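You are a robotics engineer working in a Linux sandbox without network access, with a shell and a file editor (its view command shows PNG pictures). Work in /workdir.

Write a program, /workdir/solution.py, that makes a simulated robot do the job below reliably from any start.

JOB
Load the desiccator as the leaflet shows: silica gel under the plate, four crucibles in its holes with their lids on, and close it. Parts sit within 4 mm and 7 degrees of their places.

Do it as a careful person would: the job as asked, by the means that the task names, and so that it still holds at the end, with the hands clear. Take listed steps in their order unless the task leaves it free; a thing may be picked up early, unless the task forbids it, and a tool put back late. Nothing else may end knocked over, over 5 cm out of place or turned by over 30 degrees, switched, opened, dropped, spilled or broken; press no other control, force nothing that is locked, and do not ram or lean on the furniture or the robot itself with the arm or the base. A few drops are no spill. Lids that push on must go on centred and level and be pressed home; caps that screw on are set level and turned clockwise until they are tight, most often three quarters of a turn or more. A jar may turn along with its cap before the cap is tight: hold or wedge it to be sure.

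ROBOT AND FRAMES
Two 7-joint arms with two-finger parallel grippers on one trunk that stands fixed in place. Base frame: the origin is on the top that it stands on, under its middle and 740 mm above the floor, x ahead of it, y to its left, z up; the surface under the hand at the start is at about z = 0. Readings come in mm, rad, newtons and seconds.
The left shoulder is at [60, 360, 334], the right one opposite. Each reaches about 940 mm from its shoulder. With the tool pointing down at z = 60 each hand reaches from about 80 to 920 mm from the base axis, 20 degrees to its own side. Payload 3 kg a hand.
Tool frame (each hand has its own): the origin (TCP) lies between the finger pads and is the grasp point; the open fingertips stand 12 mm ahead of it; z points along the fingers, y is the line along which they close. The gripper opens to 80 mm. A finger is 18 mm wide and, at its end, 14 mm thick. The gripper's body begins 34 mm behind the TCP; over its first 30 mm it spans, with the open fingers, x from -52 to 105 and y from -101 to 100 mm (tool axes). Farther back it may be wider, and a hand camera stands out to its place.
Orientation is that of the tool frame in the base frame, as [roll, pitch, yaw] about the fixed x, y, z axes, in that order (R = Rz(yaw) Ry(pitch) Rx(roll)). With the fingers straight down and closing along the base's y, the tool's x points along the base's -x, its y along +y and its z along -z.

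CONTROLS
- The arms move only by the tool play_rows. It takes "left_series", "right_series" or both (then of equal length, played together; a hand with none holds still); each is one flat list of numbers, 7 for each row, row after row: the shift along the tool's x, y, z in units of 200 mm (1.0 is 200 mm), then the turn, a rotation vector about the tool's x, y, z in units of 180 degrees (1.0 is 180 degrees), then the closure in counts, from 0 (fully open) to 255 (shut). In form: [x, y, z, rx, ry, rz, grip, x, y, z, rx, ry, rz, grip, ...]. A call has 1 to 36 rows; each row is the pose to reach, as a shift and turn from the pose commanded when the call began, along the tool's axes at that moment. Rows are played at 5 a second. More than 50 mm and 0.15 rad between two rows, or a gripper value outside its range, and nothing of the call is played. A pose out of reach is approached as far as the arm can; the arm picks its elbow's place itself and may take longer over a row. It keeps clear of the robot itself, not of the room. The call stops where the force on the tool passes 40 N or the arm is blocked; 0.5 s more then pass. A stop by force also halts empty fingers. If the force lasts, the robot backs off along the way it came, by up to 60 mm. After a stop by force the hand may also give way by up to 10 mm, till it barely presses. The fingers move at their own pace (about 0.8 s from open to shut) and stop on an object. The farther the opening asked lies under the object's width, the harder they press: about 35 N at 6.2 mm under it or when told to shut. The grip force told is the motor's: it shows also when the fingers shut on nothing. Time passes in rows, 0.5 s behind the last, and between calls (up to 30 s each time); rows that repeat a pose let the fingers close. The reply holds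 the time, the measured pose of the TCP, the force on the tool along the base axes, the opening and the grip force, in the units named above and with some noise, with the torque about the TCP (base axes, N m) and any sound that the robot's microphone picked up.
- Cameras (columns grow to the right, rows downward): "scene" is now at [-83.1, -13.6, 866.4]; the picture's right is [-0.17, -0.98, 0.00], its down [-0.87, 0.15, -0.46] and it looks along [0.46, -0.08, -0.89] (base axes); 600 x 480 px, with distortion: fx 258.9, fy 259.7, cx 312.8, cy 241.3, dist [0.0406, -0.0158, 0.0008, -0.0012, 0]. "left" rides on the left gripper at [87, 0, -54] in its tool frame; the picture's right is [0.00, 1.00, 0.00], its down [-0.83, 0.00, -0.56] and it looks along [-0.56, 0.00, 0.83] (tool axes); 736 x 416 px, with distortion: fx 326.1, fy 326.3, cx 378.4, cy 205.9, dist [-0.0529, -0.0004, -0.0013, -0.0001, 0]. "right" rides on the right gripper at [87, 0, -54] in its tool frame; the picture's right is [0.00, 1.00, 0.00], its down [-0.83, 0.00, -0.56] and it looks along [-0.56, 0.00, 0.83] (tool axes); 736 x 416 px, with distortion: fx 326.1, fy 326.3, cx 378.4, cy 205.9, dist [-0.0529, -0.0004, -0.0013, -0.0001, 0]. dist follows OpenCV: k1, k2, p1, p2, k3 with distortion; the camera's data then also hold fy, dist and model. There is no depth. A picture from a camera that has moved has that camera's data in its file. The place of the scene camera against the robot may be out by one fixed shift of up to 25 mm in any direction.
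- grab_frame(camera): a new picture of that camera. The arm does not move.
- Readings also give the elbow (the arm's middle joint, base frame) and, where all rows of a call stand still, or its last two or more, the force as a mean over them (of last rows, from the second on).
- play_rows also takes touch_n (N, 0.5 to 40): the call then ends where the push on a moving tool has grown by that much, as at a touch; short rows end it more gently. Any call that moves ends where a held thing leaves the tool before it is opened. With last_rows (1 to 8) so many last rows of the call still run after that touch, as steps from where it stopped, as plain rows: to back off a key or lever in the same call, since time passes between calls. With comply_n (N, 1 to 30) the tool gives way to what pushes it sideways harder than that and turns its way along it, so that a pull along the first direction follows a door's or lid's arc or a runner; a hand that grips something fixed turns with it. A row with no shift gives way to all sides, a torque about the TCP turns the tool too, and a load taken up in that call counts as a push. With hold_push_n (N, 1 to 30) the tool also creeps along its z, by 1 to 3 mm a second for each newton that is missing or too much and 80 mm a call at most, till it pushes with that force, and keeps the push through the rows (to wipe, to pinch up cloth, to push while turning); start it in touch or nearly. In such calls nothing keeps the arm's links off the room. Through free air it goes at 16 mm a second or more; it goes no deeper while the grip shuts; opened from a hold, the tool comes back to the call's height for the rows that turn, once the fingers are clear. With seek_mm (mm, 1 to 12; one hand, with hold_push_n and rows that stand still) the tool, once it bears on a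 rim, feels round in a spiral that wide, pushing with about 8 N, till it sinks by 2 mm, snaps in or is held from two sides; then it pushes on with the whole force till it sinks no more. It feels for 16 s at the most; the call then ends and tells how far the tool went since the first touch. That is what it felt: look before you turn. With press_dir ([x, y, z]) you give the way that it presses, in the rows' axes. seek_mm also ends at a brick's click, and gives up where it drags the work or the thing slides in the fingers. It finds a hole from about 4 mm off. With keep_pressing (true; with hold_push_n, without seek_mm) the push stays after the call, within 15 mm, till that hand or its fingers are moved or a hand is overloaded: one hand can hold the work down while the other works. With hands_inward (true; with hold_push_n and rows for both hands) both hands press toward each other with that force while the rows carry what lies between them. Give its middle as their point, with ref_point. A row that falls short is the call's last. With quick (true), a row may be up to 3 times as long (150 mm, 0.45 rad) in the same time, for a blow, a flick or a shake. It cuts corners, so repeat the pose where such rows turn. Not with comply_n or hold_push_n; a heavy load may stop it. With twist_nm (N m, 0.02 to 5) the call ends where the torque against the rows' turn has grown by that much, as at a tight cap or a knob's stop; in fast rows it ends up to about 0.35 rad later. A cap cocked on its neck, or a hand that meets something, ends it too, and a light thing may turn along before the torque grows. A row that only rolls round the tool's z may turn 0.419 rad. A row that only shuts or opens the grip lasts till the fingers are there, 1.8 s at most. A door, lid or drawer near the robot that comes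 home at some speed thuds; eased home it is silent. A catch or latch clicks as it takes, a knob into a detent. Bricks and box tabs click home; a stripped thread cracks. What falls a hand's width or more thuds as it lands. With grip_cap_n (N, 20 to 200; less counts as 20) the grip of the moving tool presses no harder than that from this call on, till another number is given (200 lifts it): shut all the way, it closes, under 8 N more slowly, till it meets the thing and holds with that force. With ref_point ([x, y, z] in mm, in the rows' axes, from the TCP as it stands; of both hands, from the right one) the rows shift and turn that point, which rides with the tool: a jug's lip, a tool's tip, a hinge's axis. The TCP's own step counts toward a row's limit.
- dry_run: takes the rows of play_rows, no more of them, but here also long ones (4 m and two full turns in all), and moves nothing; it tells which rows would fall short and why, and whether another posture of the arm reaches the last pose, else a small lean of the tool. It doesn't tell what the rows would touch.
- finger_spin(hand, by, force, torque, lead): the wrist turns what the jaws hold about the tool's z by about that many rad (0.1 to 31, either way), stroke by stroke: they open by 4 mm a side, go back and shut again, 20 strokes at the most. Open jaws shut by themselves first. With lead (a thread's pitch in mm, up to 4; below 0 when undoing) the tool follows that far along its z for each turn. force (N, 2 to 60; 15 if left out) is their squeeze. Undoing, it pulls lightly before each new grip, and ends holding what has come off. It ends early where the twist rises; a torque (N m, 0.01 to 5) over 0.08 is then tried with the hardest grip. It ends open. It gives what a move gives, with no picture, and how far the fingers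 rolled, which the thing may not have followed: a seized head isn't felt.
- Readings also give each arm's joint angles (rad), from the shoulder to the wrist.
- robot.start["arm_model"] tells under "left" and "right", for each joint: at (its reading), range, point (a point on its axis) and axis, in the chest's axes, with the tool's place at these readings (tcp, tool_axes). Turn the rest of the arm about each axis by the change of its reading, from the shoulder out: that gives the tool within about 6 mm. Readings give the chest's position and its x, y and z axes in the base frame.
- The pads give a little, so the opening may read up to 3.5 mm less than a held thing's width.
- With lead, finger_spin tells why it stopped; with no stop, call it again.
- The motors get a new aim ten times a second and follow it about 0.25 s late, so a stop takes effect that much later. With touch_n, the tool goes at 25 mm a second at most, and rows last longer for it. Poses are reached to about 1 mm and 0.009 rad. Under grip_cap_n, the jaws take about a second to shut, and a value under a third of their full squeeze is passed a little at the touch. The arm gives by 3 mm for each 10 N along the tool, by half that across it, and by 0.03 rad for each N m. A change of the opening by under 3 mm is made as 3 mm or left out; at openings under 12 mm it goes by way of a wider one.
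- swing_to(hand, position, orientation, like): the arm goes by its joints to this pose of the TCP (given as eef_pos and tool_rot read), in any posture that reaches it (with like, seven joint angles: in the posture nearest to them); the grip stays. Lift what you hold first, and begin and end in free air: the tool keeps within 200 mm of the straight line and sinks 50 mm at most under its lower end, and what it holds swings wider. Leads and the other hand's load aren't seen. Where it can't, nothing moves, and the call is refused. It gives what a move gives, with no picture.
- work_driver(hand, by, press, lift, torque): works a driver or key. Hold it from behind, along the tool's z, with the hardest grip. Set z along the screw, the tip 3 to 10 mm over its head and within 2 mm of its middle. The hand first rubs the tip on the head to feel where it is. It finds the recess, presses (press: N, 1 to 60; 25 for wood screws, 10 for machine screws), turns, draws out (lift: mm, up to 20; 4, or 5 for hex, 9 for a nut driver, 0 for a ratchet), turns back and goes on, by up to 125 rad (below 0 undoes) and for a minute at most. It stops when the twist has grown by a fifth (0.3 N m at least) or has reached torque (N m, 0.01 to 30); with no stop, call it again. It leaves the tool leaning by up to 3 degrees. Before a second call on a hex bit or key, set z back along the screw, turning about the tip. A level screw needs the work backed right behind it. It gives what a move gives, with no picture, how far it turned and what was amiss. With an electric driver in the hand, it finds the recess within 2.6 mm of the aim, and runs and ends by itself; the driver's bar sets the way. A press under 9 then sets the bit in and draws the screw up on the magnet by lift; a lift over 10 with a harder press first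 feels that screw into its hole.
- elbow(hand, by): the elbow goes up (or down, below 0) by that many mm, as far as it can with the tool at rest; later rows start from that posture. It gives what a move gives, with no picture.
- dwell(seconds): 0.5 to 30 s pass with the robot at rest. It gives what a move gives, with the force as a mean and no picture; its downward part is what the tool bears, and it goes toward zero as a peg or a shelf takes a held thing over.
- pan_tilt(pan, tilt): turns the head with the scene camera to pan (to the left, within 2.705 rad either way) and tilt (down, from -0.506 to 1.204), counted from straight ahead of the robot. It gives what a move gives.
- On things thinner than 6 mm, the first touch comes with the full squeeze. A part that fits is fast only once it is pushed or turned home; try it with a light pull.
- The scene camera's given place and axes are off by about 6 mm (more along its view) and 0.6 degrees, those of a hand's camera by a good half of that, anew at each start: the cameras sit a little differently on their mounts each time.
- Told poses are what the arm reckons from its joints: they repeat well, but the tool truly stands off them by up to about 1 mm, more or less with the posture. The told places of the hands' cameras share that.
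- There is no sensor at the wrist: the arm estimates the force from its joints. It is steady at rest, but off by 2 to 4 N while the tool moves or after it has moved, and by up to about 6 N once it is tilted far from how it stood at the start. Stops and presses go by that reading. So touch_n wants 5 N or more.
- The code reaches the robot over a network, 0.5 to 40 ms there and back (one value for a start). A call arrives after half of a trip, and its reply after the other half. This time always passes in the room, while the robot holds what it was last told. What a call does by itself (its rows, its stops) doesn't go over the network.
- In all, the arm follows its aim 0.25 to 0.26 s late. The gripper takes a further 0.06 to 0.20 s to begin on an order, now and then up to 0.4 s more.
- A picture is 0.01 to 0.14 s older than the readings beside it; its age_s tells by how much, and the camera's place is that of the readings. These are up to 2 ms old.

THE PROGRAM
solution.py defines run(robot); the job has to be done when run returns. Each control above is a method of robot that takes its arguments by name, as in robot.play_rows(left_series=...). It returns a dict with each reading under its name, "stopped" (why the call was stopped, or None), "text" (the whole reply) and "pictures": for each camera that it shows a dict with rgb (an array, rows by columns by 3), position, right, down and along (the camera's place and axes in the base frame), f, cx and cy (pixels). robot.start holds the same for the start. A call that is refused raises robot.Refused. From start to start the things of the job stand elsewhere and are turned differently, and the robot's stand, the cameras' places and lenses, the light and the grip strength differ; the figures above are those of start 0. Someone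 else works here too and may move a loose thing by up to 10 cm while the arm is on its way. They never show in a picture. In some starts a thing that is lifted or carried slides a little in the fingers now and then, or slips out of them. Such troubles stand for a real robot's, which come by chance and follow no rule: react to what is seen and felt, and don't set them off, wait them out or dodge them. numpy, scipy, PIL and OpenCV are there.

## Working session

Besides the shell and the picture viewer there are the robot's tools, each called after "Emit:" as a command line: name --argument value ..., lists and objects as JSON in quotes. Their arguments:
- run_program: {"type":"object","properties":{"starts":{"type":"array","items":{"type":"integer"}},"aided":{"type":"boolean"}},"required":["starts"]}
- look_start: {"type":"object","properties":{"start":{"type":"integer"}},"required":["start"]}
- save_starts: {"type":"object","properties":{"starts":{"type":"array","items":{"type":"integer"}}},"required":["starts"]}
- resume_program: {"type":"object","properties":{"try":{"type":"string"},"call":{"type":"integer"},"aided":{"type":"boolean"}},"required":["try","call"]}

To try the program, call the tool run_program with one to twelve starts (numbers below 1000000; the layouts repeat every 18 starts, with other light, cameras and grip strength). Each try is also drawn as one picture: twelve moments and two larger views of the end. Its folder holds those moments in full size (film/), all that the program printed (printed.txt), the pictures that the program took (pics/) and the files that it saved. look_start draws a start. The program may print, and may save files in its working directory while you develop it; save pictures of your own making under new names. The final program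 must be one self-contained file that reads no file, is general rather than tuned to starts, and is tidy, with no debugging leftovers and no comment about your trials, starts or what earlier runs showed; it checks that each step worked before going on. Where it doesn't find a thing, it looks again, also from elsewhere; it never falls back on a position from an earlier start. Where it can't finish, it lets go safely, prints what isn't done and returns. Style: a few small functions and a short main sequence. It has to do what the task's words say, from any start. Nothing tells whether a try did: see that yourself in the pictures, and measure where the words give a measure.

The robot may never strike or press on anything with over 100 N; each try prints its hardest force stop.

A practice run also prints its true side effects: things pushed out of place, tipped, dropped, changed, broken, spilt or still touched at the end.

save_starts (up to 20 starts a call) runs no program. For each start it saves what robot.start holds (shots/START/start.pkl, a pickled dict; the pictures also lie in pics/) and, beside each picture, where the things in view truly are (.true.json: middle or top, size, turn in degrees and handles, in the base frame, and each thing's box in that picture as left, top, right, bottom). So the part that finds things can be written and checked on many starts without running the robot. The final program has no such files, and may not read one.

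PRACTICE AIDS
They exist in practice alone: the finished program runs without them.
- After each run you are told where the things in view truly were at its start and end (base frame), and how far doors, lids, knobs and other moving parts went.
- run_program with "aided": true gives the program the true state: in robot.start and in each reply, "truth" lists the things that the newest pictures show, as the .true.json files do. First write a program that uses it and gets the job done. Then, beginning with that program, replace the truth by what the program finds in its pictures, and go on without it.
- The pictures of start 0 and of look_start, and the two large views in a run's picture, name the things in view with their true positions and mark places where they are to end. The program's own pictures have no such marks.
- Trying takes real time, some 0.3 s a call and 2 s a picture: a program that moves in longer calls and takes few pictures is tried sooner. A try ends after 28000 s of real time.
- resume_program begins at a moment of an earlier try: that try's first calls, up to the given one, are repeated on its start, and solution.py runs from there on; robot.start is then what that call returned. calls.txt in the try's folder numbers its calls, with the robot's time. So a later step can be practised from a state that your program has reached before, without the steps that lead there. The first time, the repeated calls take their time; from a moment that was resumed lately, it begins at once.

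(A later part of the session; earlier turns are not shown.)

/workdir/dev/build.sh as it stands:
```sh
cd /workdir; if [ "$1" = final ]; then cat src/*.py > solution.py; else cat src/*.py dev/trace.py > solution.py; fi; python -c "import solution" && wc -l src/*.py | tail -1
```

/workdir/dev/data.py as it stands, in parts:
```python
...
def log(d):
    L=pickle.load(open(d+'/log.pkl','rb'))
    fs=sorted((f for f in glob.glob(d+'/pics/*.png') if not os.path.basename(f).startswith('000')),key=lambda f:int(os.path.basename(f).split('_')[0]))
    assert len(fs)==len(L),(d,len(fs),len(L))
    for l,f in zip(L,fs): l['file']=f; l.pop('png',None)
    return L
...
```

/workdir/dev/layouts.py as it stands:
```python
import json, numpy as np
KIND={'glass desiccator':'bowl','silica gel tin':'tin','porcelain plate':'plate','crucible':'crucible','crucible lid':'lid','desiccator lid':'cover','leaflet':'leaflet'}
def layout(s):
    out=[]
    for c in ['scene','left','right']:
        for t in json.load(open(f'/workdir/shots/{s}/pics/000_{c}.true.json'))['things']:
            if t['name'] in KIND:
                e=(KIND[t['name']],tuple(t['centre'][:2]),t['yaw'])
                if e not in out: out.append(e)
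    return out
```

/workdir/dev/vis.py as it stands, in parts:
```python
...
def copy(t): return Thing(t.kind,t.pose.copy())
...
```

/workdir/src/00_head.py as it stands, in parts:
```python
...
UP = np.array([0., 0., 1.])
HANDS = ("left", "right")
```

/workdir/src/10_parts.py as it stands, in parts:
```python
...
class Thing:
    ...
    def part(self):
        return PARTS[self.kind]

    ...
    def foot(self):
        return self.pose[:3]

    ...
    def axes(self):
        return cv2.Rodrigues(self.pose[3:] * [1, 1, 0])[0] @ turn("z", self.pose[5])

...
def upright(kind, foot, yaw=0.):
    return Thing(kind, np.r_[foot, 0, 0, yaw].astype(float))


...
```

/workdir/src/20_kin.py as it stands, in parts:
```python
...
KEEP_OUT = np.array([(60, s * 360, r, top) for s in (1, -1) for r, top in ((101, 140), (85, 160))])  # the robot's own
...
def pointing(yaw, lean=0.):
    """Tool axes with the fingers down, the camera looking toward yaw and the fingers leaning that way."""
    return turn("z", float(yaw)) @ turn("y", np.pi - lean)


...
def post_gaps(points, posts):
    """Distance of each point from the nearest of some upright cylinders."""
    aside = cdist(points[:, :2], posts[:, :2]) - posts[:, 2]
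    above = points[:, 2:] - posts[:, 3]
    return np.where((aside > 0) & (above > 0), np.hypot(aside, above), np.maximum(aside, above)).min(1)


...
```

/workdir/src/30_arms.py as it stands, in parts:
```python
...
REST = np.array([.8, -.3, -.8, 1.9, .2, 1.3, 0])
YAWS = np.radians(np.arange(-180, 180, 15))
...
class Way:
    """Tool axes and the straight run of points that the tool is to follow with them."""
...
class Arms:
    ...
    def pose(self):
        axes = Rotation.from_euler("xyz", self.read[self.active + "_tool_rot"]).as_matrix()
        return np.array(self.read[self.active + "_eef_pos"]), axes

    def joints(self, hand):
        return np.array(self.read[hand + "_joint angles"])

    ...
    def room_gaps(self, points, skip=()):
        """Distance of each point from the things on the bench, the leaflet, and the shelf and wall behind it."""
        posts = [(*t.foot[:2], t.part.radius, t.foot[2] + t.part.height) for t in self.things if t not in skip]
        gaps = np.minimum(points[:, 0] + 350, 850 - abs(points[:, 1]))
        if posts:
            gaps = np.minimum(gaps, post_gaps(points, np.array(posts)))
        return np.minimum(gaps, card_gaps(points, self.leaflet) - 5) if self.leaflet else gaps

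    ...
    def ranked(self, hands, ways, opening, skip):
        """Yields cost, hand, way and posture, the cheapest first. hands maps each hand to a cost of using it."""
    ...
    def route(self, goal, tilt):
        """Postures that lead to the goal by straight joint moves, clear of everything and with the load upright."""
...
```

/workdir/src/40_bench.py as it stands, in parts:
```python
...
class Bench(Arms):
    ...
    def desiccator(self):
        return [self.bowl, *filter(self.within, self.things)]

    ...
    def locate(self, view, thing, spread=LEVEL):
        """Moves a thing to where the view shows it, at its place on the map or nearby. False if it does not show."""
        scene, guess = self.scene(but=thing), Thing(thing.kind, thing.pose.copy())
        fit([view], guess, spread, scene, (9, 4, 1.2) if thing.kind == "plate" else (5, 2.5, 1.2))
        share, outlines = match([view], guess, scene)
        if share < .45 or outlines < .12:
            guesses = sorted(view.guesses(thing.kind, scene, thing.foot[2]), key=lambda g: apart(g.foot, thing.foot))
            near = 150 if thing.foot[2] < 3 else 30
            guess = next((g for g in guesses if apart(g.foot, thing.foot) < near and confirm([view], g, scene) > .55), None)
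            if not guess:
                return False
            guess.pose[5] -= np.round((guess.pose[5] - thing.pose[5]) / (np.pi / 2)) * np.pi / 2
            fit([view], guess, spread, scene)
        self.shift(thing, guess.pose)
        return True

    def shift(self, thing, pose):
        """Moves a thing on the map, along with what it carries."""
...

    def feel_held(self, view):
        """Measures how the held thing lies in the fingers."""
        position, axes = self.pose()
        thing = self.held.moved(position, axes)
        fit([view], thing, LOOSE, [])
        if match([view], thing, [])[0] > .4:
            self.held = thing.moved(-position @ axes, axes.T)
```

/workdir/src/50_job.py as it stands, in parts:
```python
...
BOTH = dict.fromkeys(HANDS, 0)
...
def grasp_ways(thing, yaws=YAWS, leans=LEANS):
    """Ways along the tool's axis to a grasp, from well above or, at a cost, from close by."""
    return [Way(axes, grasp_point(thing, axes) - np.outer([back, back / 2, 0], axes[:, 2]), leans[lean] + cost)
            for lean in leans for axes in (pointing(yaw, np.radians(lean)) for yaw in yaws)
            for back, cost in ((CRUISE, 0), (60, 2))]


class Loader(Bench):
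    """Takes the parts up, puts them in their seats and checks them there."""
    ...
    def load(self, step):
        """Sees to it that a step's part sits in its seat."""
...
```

```bash
cd /workdir; python - <<'EOF'
p='src/40_bench.py'; s=open(p).read()
a=s.index("        self.shift(thing, guess.pose)"); b=s.index("    def feel_held")
s=s[:a]+'''        for content in self.desiccator()[1:] if thing is self.bowl else []:
            content.foot[:] += guess.foot - thing.foot
        thing.pose[:] = guess.pose
        return True

'''+s[b:]
open(p,'w').write(s)
EOF
bash dev/build.sh
cat > dev/plan.py <<'EOF'
import sys,pickle,time,types,glob; sys.path[:0]=['/workdir/dev']
exec(''.join(open(f).read() for f in sorted(glob.glob('/workdir/src/*.py'))))
from layouts import layout
np.set_printoptions(precision=1,suppress=True,linewidth=170)
def make(s):
    st=pickle.load(open(f'/workdir/shots/{s}/start.pkl','rb'))
    A=Loader(types.SimpleNamespace(start=st))
    for k,p,y in layout(s):
        if k=='leaflet':
            a=np.radians(y+90); A.leaflet=upright(k,np.r_[np.array(p)-96.5*np.array([np.cos(a),np.sin(a)]),0],a)
        else:
            A.things.append(upright(k,[*p,0]))
            if k=='bowl': A.bowl=A.things[-1]
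    for h in HANDS: A.read[h+'_joint angles']=REST
    return A
if __name__=='__main__':
  for s in map(int,sys.argv[1:]):
    A=make(s); out=[]
    for kind in ('tin','plate','crucible','lid','cover'):
        for t in [t for t in A.things if t.kind==kind]:
            r=next(A.ranked(BOTH,grasp_ways(t),t.part.width+22,[t]),None)
            out.append('%s(%d,%d):'%(kind[:2],*t.foot[:2])+('BLOCKED' if not r else '%.0f%s'%(r[0],r[1][0])))
        A.things=[t for t in A.things if t.kind!=kind]
    print(s,'bowl',A.bowl.foot[:2],len(out),' '.join(out),flush=True)
EOF
ls shots | tr '\n' ' '; (python dev/plan.py 0 1 2 3 4 5 6 7 8 > /tmp/s1.txt &) ; python dev/plan.py 9 10 11 12 13 14 15 16 17; sleep 5; cat /tmp/s1.txt
```

```text
 1002 total
0 1 10 11 12 13 14 15 16 17 2 3 4 5 6 7 8 9 9 bowl [410. -65.] 11 ti(92,-98):3l pl(435,136):1r cr(115,27):9l cr(448,280):1r cr(330,289):1r cr(119,118):1r li(206,-116):1l li(258,-416):12r li(393,-505):7r li(82,-182):2l co(409,-353):2r
10 bowl [ 341. -103.] 10 ti(197,65):1r pl(396,129):1r cr(522,141):1r cr(140,184):1r cr(257,322):1r cr(369,300):1r li(128,-173):1l li(204,-301):14l li(324,-561):3r co(382,-362):3r
11 bowl [345. -96.] 11 ti(100,142):2r pl(429,123):1r cr(543,-52):1r cr(361,258):1r cr(524,310):1l cr(264,74):1r li(168,-150):1l li(283,-314):2l li(237,-509):8r li(208,-356):8l co(455,-322):1r
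12 bowl [ 346. -177.] 10 ti(162,-122):1l pl(488,23):1r cr(213,18):1r cr(337,-26):7r cr(165,214):1r cr(579,146):1r li(471,-592):1r li(315,-482):8r li(226,-321):4l co(457,-385):1r
13 bowl [390. -39.] 11 ti(352,331):1r pl(468,185):1r cr(268,209):1r cr(92,92):3r cr(472,328):1l cr(369,436):3l li(372,-455):3r li(256,-210):3l li(183,-22):1l li(162,-274):12l co(419,-253):1l
14 bowl [ 370. -154.] 10 ti(141,63):2r pl(468,117):1r cr(505,322):1l cr(203,-39):1l cr(230,142):1r cr(262,39):1r li(190,-136):1l li(158,-230):3l li(257,-511):8r co(410,-406):2r
15 bowl [ 285. -141.] 10 ti(101,-50):13l pl(379,54):1r cr(251,135):1r cr(600,167):1r cr(338,281):1r cr(132,120):1r li(125,-148):6l li(303,-547):4r li(216,-335):15l co(391,-375):3r
16 bowl [ 333. -101.] 11 ti(117,-51):7l pl(527,242):1r cr(557,-152):1r cr(176,218):1r cr(414,59):1l cr(330,188):1r li(299,45):8r li(143,-225):6l li(186,-146):10l li(509,-547):1r co(448,-331):1r
17 bowl [358. -78.] 11 ti(148,134):1r pl(500,209):1r cr(350,434):5l cr(315,353):1r cr(194,274):6r cr(588,379):1l li(85,-210):8l li(525,-55):4l li(135,-119):1l li(348,-467):4r co(555,-445):1r
0 bowl [ 354. -130.] 10 ti(500,-183):8r pl(409,69):1r cr(465,332):1l cr(182,-22):1l cr(696,93):3l cr(390,217):1r li(98,-243):14r li(181,-153):2l li(417,-547):1r co(401,-343):1l
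1 bowl [367. -38.] 11 ti(150,70):1r pl(463,192):1r cr(188,157):1r cr(272,312):1r cr(481,349):1l cr(459,417):1l li(178,-99):1l li(304,-482):7r li(198,-270):1l li(322,-263):8l co(455,-265):1l
2 bowl [ 496. -159.] 11 ti(484,73):2l pl(258,101):1r cr(213,-77):1l cr(123,130):1r cr(125,-206):1l cr(96,-107):2l li(674,-97):3r li(803,170):2l li(777,-197):1r li(811,-44):9r co(653,81):1r
3 bowl [ 309. -156.] 10 ti(219,127):1r pl(355,56):1r cr(296,198):1r cr(465,272):1r cr(336,281):1r cr(78,60):9r li(340,-557):2r li(216,-335):11l li(88,-196):1l co(405,-365):2r
4 bowl [ 350. -130.] 10 ti(510,-137):6l pl(460,85):1r cr(361,233):1r cr(185,29):1r cr(194,-81):5l cr(636,210):1l li(173,-216):2l li(232,-337):2l li(389,-551):2r co(421,-378):2r
5 bowl [349. -54.] 11 ti(177,140):1r pl(407,196):1r cr(206,232):1r cr(283,132):1r cr(628,264):1l cr(219,306):3r li(521,47):1r li(136,6):6r li(419,-397):7r li(126,-190):1l co(455,-265):1l
6 bowl [ 350. -130.] 9 ti(514,-108):6l pl(432,133):1r cr(215,-81):9r cr(649,167):1l cr(377,327):1r cr(209,157):1r li(293,-290):4l li(217,-275):1l co(436,-451):1r
7 bowl [414. -58.] 11 ti(525,215):1r pl(327,187):1r cr(166,167):1r cr(331,441):6l cr(186,234):1r cr(435,384):2l li(205,5):1r li(488,-424):2r li(211,-213):1l li(276,-331):5l co(426,-263):1l
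8 bowl [ 251. -141.] 11 ti(182,46):2r pl(449,113):1r cr(398,-16):1l cr(611,198):3l cr(223,174):1r cr(313,256):1r li(521,-129):1r li(423,-145):2l li(269,-374):2l li(175,-294):BLOCKED co(441,-363):1r
```

Emit:
run_program --starts '[0,1,2,3,4,5]' --aided true

```text
start 0: the program ran to its end; ended at 519 s after 367 calls; force stops 0; side effects: none; picture: runs/019_start0/film.png
truly, at the start (base frame, mm): glass desiccator middle [354.0, -130.0, 46.0], turned 90.0 degrees; silica gel tin middle [500.0, -183.0, 12.0], turned -169.0 degrees; porcelain plate middle [409.0, 69.0, 24.0], turned 16.0 degrees; crucible middle [465.0, 332.0, 19.0], turned -85.0 degrees; crucible lid middle [98.0, -243.0, 12.0], turned -106.0 degrees; crucible middle [182.0, -22.0, 19.0], turned 146.0 degrees; crucible lid middle [181.0, -153.0, 12.0], turned 132.0 degrees; crucible middle [696.0, 93.0, 19.0], turned -38.0 degrees; crucible lid middle [417.0, -547.0, 12.0], turned 61.0 degrees; crucible middle [390.0, 217.0, 19.0], turned 111.0 degrees; desiccator lid middle [401.0, -343.0, 38.0], turned 82.0 degrees; leaflet middle [694.0, -199.0, 133.0], turned -93.0 degrees
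truly, at the end (base frame, mm): glass desiccator middle [353.0, -130.0, 46.0], turned 90.0 degrees; porcelain plate middle [352.0, -128.0, 66.0], turned 45.0 degrees; crucible lid middle [400.0, -126.0, 75.0], turned -134.0 degrees; crucible middle [305.0, -129.0, 50.0], turned -172.0 degrees; crucible lid middle [352.0, -82.0, 75.0], turned 143.0 degrees; crucible lid middle [306.0, -129.0, 75.0], turned 105.0 degrees; crucible lid middle [352.0, -176.0, 75.0], turned 57.0 degrees; desiccator lid middle [353.0, -130.0, 130.0], turned 82.0 degrees
The desiccator is loaded and closed.

start 1: the program ran to its end; ended at 458 s after 328 calls; force stops 0; side effects: none; picture: runs/019_start1/film.png
truly, at the start (base frame, mm): glass desiccator middle [367.0, -38.0, 46.0], turned 97.0 degrees; silica gel tin middle [150.0, 70.0, 12.0], turned 70.0 degrees; porcelain plate middle [463.0, 192.0, 24.0], turned 123.0 degrees; crucible middle [188.0, 157.0, 19.0], turned 2.0 degrees; crucible lid middle [178.0, -99.0, 12.0], turned -138.0 degrees; crucible middle [272.0, 312.0, 19.0], turned -144.0 degrees; crucible lid middle [304.0, -482.0, 12.0], turned -14.0 degrees; crucible middle [481.0, 349.0, 19.0], turned 78.0 degrees; crucible lid middle [198.0, -270.0, 12.0], turned 66.0 degrees; crucible middle [459.0, 417.0, 19.0], turned -11.0 degrees; crucible lid middle [322.0, -263.0, 12.0], turned -85.0 degrees; desiccator lid middle [455.0, -265.0, 38.0], turned 90.0 degrees; leaflet middle [695.0, -118.0, 133.0], turned -86.0 degrees; bottle cap middle [925.0, -492.0, 197.0], turned -102.0 degrees; reagent bottle middle [925.0, -492.0, 139.0], turned -102.0 degrees
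truly, at the end (base frame, mm): glass desiccator middle [367.0, -39.0, 46.0], turned 97.0 degrees; porcelain plate middle [367.0, -41.0, 66.0], turned 124.0 degrees; crucible lid middle [375.0, 6.0, 75.0], turned -28.0 degrees; crucible lid middle [359.0, -86.0, 75.0], turned 49.0 degrees; crucible lid middle [320.0, -31.0, 75.0], turned 178.0 degrees; crucible lid middle [413.0, -50.0, 75.0], turned 171.0 degrees; desiccator lid middle [368.0, -38.0, 130.0], turned 90.0 degrees
The desiccator is loaded and closed.

start 2: the program ran to its end; ended at 442 s after 314 calls; force stops 0; side effects: none; picture: runs/019_start2/film.png
truly, at the start (base frame, mm): glass desiccator middle [496.0, -159.0, 46.0], turned -68.0 degrees; silica gel tin middle [484.0, 73.0, 12.0], turned -78.0 degrees; porcelain plate middle [258.0, 101.0, 24.0], turned -169.0 degrees; crucible middle [213.0, -77.0, 19.0], turned 138.0 degrees; crucible lid middle [674.0, -97.0, 12.0], turned 159.0 degrees; crucible middle [123.0, 130.0, 19.0], turned 94.0 degrees; crucible lid middle [803.0, 170.0, 12.0], turned -53.0 degrees; crucible middle [125.0, -206.0, 19.0], turned 123.0 degrees; crucible lid middle [777.0, -197.0, 12.0], turned -26.0 degrees; crucible middle [96.0, -107.0, 19.0], turned -120.0 degrees; crucible lid middle [811.0, -44.0, 12.0], turned 173.0 degrees; desiccator lid middle [653.0, 81.0, 38.0], turned 180.0 degrees; leaflet middle [412.0, 353.0, 133.0], turned -3.0 degrees
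truly, at the end (base frame, mm): glass desiccator middle [496.0, -160.0, 46.0], turned -67.0 degrees; porcelain plate middle [495.0, -160.0, 66.0], turned -169.0 degrees; crucible middle [456.0, -133.0, 51.0], turned -57.0 degrees; crucible lid middle [470.0, -198.0, 75.0], turned 154.0 degrees; crucible lid middle [457.0, -133.0, 75.0], turned 34.0 degrees; crucible lid middle [522.0, -122.0, 75.0], turned 45.0 degrees; crucible lid middle [534.0, -186.0, 75.0], turned 139.0 degrees; desiccator lid middle [496.0, -160.0, 130.0], turned -180.0 degrees
The desiccator is loaded and closed.

start 3: the program ran to its end; ended at 504 s after 349 calls; force stops 0; side effects: none; picture: runs/019_start3/film.png
truly, at the start (base frame, mm): glass desiccator middle [309.0, -156.0, 46.0], turned 91.0 degrees; silica gel tin middle [219.0, 127.0, 12.0], turned -174.0 degrees; porcelain plate middle [355.0, 56.0, 24.0], turned -167.0 degrees; crucible middle [296.0, 198.0, 19.0], turned -84.0 degrees; crucible lid middle [340.0, -557.0, 12.0], turned 119.0 degrees; crucible middle [465.0, 272.0, 19.0], turned -160.0 degrees; crucible lid middle [216.0, -335.0, 12.0], turned 54.0 degrees; crucible middle [336.0, 281.0, 19.0], turned -144.0 degrees; crucible lid middle [88.0, -196.0, 12.0], turned -59.0 degrees; crucible middle [78.0, 60.0, 19.0], turned 132.0 degrees; desiccator lid middle [405.0, -365.0, 38.0], turned 90.0 degrees; leaflet middle [628.0, -182.0, 133.0], turned -93.0 degrees; bottle cap middle [875.0, -592.0, 197.0], turned -102.0 degrees; reagent bottle middle [875.0, -592.0, 139.0], turned -102.0 degrees
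truly, at the end (base frame, mm): glass desiccator middle [309.0, -156.0, 46.0], turned 90.0 degrees; porcelain plate middle [309.0, -155.0, 66.0], turned -150.0 degrees; crucible middle [263.0, -142.0, 50.0], turned -113.0 degrees; crucible lid middle [264.0, -142.0, 75.0], turned 163.0 degrees; crucible lid middle [297.0, -199.0, 75.0], turned -82.0 degrees; crucible lid middle [321.0, -109.0, 75.0], turned -90.0 degrees; crucible lid middle [355.0, -167.0, 75.0], turned -88.0 degrees; desiccator lid middle [308.0, -156.0, 130.0], turned 15.0 degrees
The desiccator is loaded and closed.

start 4: the program ran to its end; ended at 427 s after 309 calls; force stops 0; side effects: none; picture: runs/019_start4/film.png
truly, at the start (base frame, mm): glass desiccator middle [350.0, -130.0, 46.0], turned 90.0 degrees; silica gel tin middle [510.0, -137.0, 12.0], turned -31.0 degrees; porcelain plate middle [460.0, 85.0, 24.0], turned 110.0 degrees; crucible middle [361.0, 233.0, 19.0], turned -39.0 degrees; crucible lid middle [173.0, -216.0, 12.0], turned -91.0 degrees; crucible middle [185.0, 29.0, 19.0], turned 40.0 degrees; crucible lid middle [232.0, -337.0, 12.0], turned -156.0 degrees; crucible middle [194.0, -81.0, 19.0], turned 78.0 degrees; crucible middle [636.0, 210.0, 19.0], turned -154.0 degrees; crucible lid middle [389.0, -551.0, 12.0], turned 137.0 degrees; desiccator lid middle [421.0, -378.0, 38.0], turned 100.0 degrees; leaflet middle [692.0, -165.0, 133.0], turned -83.0 degrees
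truly, at the end (base frame, mm): glass desiccator middle [350.0, -130.0, 46.0], turned 90.0 degrees; porcelain plate middle [350.0, -132.0, 66.0], turned 109.0 degrees; crucible middle [392.0, -153.0, 50.0], turned -49.0 degrees; crucible lid middle [308.0, -112.0, 75.0], turned -10.0 degrees; crucible lid middle [370.0, -90.0, 75.0], turned -123.0 degrees; crucible middle [329.0, -174.0, 51.0], turned -54.0 degrees; crucible lid middle [392.0, -154.0, 75.0], turned -85.0 degrees; crucible lid middle [328.0, -174.0, 75.0], turned 157.0 degrees; desiccator lid middle [350.0, -130.0, 130.0], turned 100.0 degrees
The desiccator is loaded and closed.

start 5: the program ran to its end; ended at 174 s after 103 calls; force stops 0; side effects: dry crucible0 is still touched; picture: runs/019_start5/film.png
truly, at the start (base frame, mm): glass desiccator middle [349.0, -54.0, 46.0], turned 83.0 degrees; silica gel tin middle [177.0, 140.0, 12.0], turned 71.0 degrees; porcelain plate middle [407.0, 196.0, 24.0], turned 85.0 degrees; crucible middle [206.0, 232.0, 19.0], turned -29.0 degrees; crucible lid middle [521.0, 47.0, 12.0], turned -5.0 degrees; crucible middle [283.0, 132.0, 19.0], turned -6.0 degrees; crucible lid middle [136.0, 6.0, 12.0], turned -77.0 degrees; crucible middle [628.0, 264.0, 19.0], turned 28.0 degrees; crucible lid middle [419.0, -397.0, 12.0], turned -175.0 degrees; crucible middle [219.0, 306.0, 19.0], turned -19.0 degrees; crucible lid middle [126.0, -190.0, 12.0], turned -108.0 degrees; desiccator lid middle [455.0, -265.0, 38.0], turned 90.0 degrees; leaflet middle [690.0, -95.0, 133.0], turned -91.0 degrees
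truly, at the end (base frame, mm): glass desiccator middle [349.0, -54.0, 46.0], turned 83.0 degrees; silica gel tin middle [349.0, -54.0, 18.0], turned 117.0 degrees; porcelain plate middle [407.0, 196.0, 24.0], turned 85.0 degrees; crucible middle [586.0, -345.0, 498.0], turned -154.0 degrees; crucible lid middle [521.0, 47.0, 12.0], turned -5.0 degrees; crucible middle [283.0, 132.0, 19.0], turned -6.0 degrees; crucible lid middle [136.0, 6.0, 12.0], turned -77.0 degrees; crucible middle [628.0, 264.0, 19.0], turned 28.0 degrees; crucible lid middle [419.0, -397.0, 12.0], turned -175.0 degrees; crucible middle [219.0, 306.0, 19.0], turned -19.0 degrees; crucible lid middle [126.0, -190.0, 12.0], turned -108.0 degrees; desiccator lid middle [455.0, -265.0, 38.0], turned 90.0 degrees
Stopped: no arm gets there. Not in place: tin, plate, crucible, crucible, crucible, crucible, lid, lid, lid, lid, cover
```

```bash
cd /workdir; cat > dev/sum.sh <<'EOF'
for d in $(ls -d /workdir/runs/$1_* | sort -V); do echo "== $(basename $d)"; grep -E '^(!!|END|CRASH|survey|Trace|  File|[A-Za-z]*Error)' $d/out.txt | cut -c1-${2:-170}; done
EOF
bash dev/sum.sh 019; cat runs/019_start5/out.txt
```

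```text
== 019_start0
survey t61 12 [ 601.2 -193.     6.2] bo(354,-129) co(402,-342) pl(409,69) ti(501,-181) cr(464,332) cr(389,217) cr(181,-21) cr(696,93) li(205,-535) li(418,-545) li(181,-15
!! close_in lid [ 176.  -210.4    0. ] None pic 43
!! close_in lid [ 174.6 -229.9    0. ] None pic 44
END placed 11 t519 real 527 cpu 73 {'play_rows': 184, 'swing_to': 142, 'dry_run': 4, 'pic': 41} pics 74
== 019_start1
survey t62 12 [ 599.6 -122.7    0.1] bo(366,-37) co(454,-263) pl(461,192) ti(148,69) cr(457,417) cr(479,349) cr(270,311) cr(187,157) li(321,-262) li(303,-480) li(176,-98)
END placed 11 t458 real 464 cpu 60 {'play_rows': 162, 'swing_to': 119, 'dry_run': 3, 'pic': 39} pics 68
== 019_start2
survey t60 12 [407.2 255.7   1.5] bo(495,-160) co(652,79) pl(258,100) ti(484,72) cr(212,-77) cr(122,129) cr(95,-107) cr(124,-205) li(673,-97) li(810,-44) li(802,169) li(7
END placed 11 t442 real 461 cpu 56 {'play_rows': 163, 'swing_to': 115, 'dry_run': 3, 'pic': 37} pics 65
== 019_start3
survey t64 12 [ 533.2 -176.8    6.2] bo(308,-156) co(405,-364) pl(354,55) ti(218,126) cr(464,271) cr(295,197) cr(335,281) cr(77,59) li(340,-556) li(176,-444) li(216,-335)
!! miss lower plate dz 2.7 touch held [ 0.8  0.3 41.8] [ 0.  -0.1] (array([ 0.9, -0.1,  0.4]), 0)
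!! Refused it found no way there; nothing moved load/fetch/pick:lid/reach/call [584.2 351.3 513.6] t382 pic 50 call 257
END placed 11 t504 real 518 cpu 68 {'play_rows': 184, 'swing_to': 148, 'dry_run': 4, 'pic': 39} pics 69
== 019_start4
survey t60 12 [ 597.9 -179.3    0.1] bo(349,-131) co(418,-380) pl(460,82) ti(509,-139) cr(360,231) cr(636,207) cr(183,28) cr(192,-80) li(170,-216) li(229,-337) li(135,-45
END placed 11 t427 real 453 cpu 65 {'play_rows': 156, 'swing_to': 113, 'dry_run': 3, 'pic': 36} pics 65
== 019_start5
survey t69 12 [596.  -93.1   6.3] bo(348,-53) co(454,-264) pl(406,195) ti(177,140) cr(626,263) cr(282,132) cr(220,305) cr(206,231) li(135,6) li(125,-190) li(520,46) li(41
!! no sits 0 tin [ 1.6 -3.4  0. ] tilt 0 true [ 1. -3.] 0 pic 16
!! Stuck no arm gets there load/centre:tin/set_aside/reach [349.6 -53.5 235.3] t165 pic 20 call 100
!! Stuck no arm gets there set_aside/reach [349.6 -53.5 235.3] t165 pic 20 call 100
END placed 0 t174 real 239 cpu 58 {'play_rows': 26, 'swing_to': 64, 'dry_run': 1, 'pic': 11} pics 21
mounts [ 3.5  0.9  4.7  0.2 -0.2  0. ] [-0.2  1.6  7.3  0.1  0.1 -0.1]
survey t69 12 [596.  -93.1   6.3] bo(348,-53) co(454,-264) pl(406,195) ti(177,140) cr(626,263) cr(282,132) cr(220,305) cr(206,231) li(135,6) li(125,-190) li(520,46) li(419,-395)
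pick tin [176.9 139.6   0. ] r lean 0 w56.8 t112
   lower tin dz 29.4  held [ 0.2 -0.8 25.9] [ 0.3 -0.5] (array([ 0.2, -0.4, -0.3]), 0)
!! no sits 0 tin [ 1.6 -3.4  0. ] tilt 0 true [ 1. -3.] 0 pic 16
pick crucible [206.9 231.7   0. ] r lean -0 w37.7 t147
   lower crucible dz 0.5  held [ 0.5 -1.  35.2] [ 0.3 -0. ] (array([ 1. , -0.4, -0.3]), 0)
!! Stuck no arm gets there load/centre:tin/set_aside/reach [349.6 -53.5 235.3] t165 pic 20 call 100
!! Stuck no arm gets there set_aside/reach [349.6 -53.5 235.3] t165 pic 20 call 100
END placed 0 t174 real 239 cpu 58 {'play_rows': 26, 'swing_to': 64, 'dry_run': 1, 'pic': 11} pics 21
```

View /workdir/runs/019_start1/film.png

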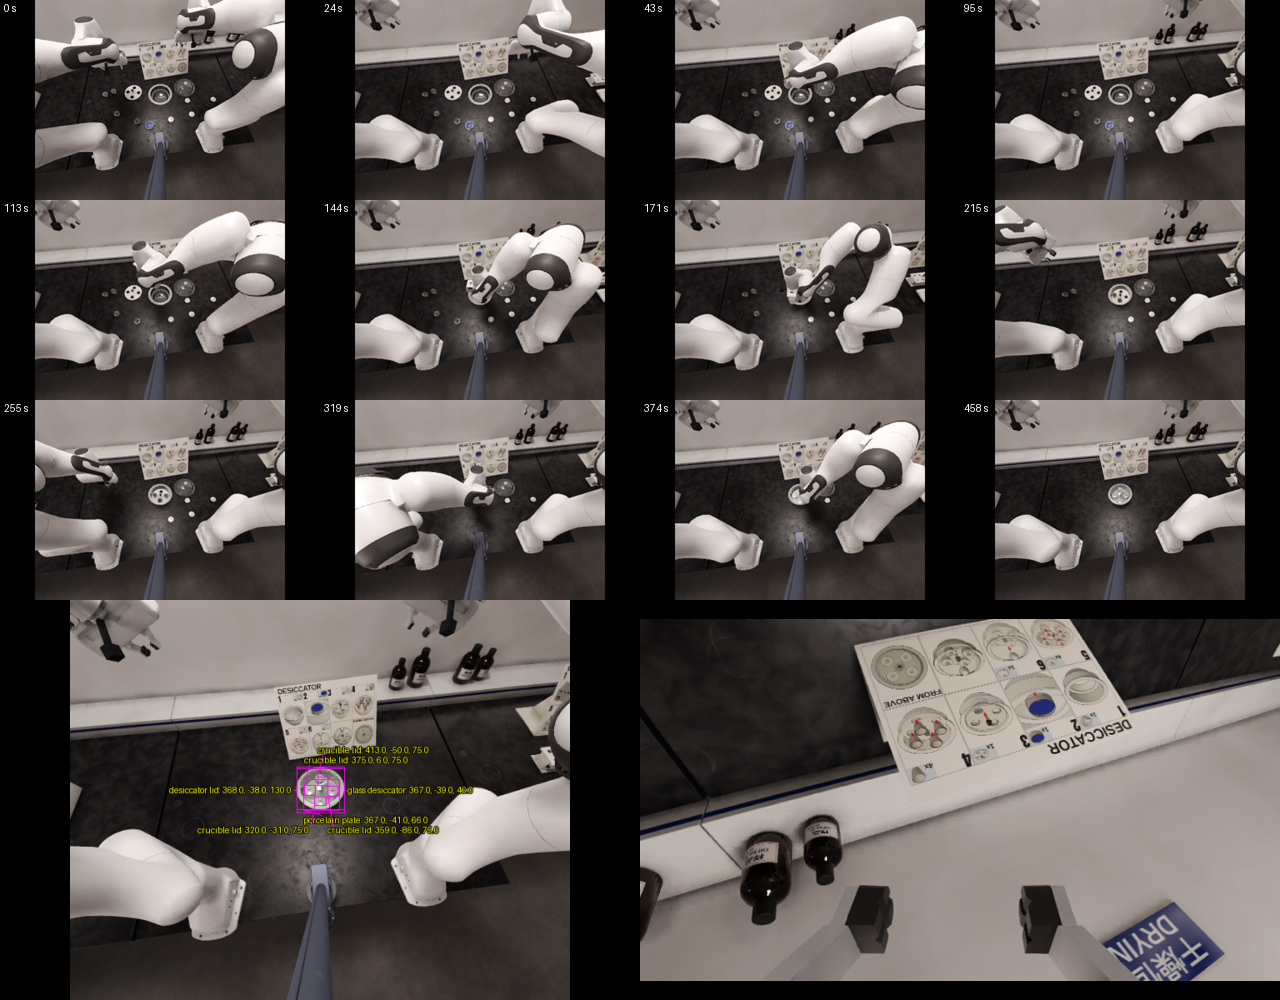

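```bash
cd /workdir; cat >> dev/plan.py <<'EOF'
def from_log(l):
    A=Loader(types.SimpleNamespace(start=l['read'])); A.things=[Thing(k,p.copy()) for k,p in l['things']]
    A.bowl=next(t for t in A.things if t.kind=='bowl'); A.leaflet=Thing('leaflet',l['leaflet']); A.active=l['hand']; A.held=l['held'] and Thing(*l['held']); A.mounts=l['mounts']
    return A
EOF
cat > /tmp/t.py <<'EOF'
import sys; sys.path.insert(0,'/workdir/dev')
from plan import *
import data
L=data.log('/workdir/runs/019_start5'); A=from_log(L[20]); self=A
spots = np.array([(x, y, 0.) for x in range(200, 640, 40) for y in range(-400, 401, 40)])
room = np.minimum(self.room_gaps(spots + 20 * UP), post_gaps(spots, KEEP_OUT) - 40) - self.held.part.radius
costs = np.maximum(110 - room, 0) / 10 + np.linalg.norm(spots - [400, 50, 0], axis=1) / 100
print(np.c_[spots,room,costs][np.argsort(costs)[:8]])
lean = -np.arcsin(self.held.axes[0, 2]); print(lean,A.held.pose,A.joints('right'))
ways = [Way(axes, spots[i] - axes @ self.held.foot + np.outer([100, 50, 0], UP), costs[i], spots[i]) for i in np.argsort(costs)[:6] for axes in (pointing(yaw, lean) for yaw in YAWS[::2])]
for _,r in zip(range(3),A.ranked({'right':0},ways,44,())):
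    print(r[0],r[2].note,r[3],A.route(r[3],.2))
EOF
python /tmp/t.py; tail -8 runs/019_start5/calls.txt
```

```text
[[400.  400.    0.  111.3   3.5]
 [360.  400.    0.  116.4   3.5]
 [440.  400.    0.  113.9   3.5]
 [480.  400.    0.  124.    3.6]
 [520.  400.    0.  134.5   3.7]
 [520.  360.    0.  105.1   3.8]
 [560.  400.    0.  113.2   3.8]
 [320.  400.    0.   98.4   4.7]]
-0.005272468017549987 [ 0.5 -1.  35.2  0.5  3.1 -2.4] [-1.   0.8  1.9  2.5 -0.9  1.1 -1.4]
96 162.2 s play_rows
97 164.3 s play_rows
98 165.1 s swing_to
99 165.1 s dry_run
100 165.1 s grab_frame
101 168.3 s swing_to
102 171.1 s swing_to
103 173.8 s swing_to
```

```bash
cd /workdir; python - <<'EOF'
p='src/50_job.py'; s=open(p).read()
s=s.replace('''        costs = np.maximum(110 - room, 0) / 10 + np.linalg.norm(spots - [400, 50, 0], axis=1) / 100
''','''        costs = np.maximum(70 - room, 0) / 10 + np.linalg.norm(spots - [400, 0, 0], axis=1) / 70
''').replace("for i in np.argsort(costs)[:6] for axes","for i in np.flatnonzero(room > 20) for axes")
open(p,'w').write(s)
EOF
cat > /tmp/t.py <<'EOF'
import sys; sys.path.insert(0,'/workdir/dev')
from plan import *
A=make(8); t=next(t for t in A.things if t.kind=='lid' and t.foot[0]==175)
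A.things=[x for x in A.things if x.kind in('bowl','cover') or x is t]
def show(name,ways,op):
    t0=time.time(); r=next(A.ranked(BOTH,ways,op,[t]),None)
    print(name,r and (round(r[0],1),r[1],np.degrees(np.arctan2(-r[2].axes[1,0],-r[2].axes[0,0])).round(),np.degrees(np.arcsin(r[2].axes[2,0])).round()),'%.1fs'%(time.time()-t0),flush=True)
show('plain',grasp_ways(t),33)
show('fine',grasp_ways(t,np.radians(np.arange(-180,180,5)),dict.fromkeys(range(-60,35,8),0)),33)
for off in (-28,28):
    show('off',[Way(w.axes,w.points+off*w.axes[:,1],w.cost) for w in grasp_ways(t)],80)
b=A.bowl.pose.copy()
for a in range(0,360,30):
    A.bowl.pose[:2]=b[:2]+40*np.array([np.cos(np.radians(a)),np.sin(np.radians(a))]); show('bowl %d'%a,grasp_ways(t),33)
A.bowl.pose[:]=b
A.things=[x for x in A.things if x.kind!='cover']; show('no cover',grasp_ways(t),33)
EOF
python /tmp/t.py
```

```text
plain None 2.1s
fine None 9.5s
off None 2.1s
off None 2.1s
bowl 0 None 2.1s
bowl 30 (np.float64(16.9), 'left', np.float64(-165.0), np.float64(-27.0)) 1.8s
bowl 60 (np.float64(16.0), 'left', np.float64(-165.0), np.float64(-27.0)) 1.9s
bowl 90 (np.float64(14.3), 'left', np.float64(-150.0), np.float64(-27.0)) 2.0s
bowl 120 (np.float64(21.0), 'right', np.float64(-15.0), np.float64(56.0)) 2.0s
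bowl 150 None 1.9s
bowl 180 None 2.0s
bowl 210 None 2.1s
bowl 240 None 1.9s
bowl 270 None 1.9s
bowl 300 None 1.9s
bowl 330 None 1.9s
no cover None 1.9s
```

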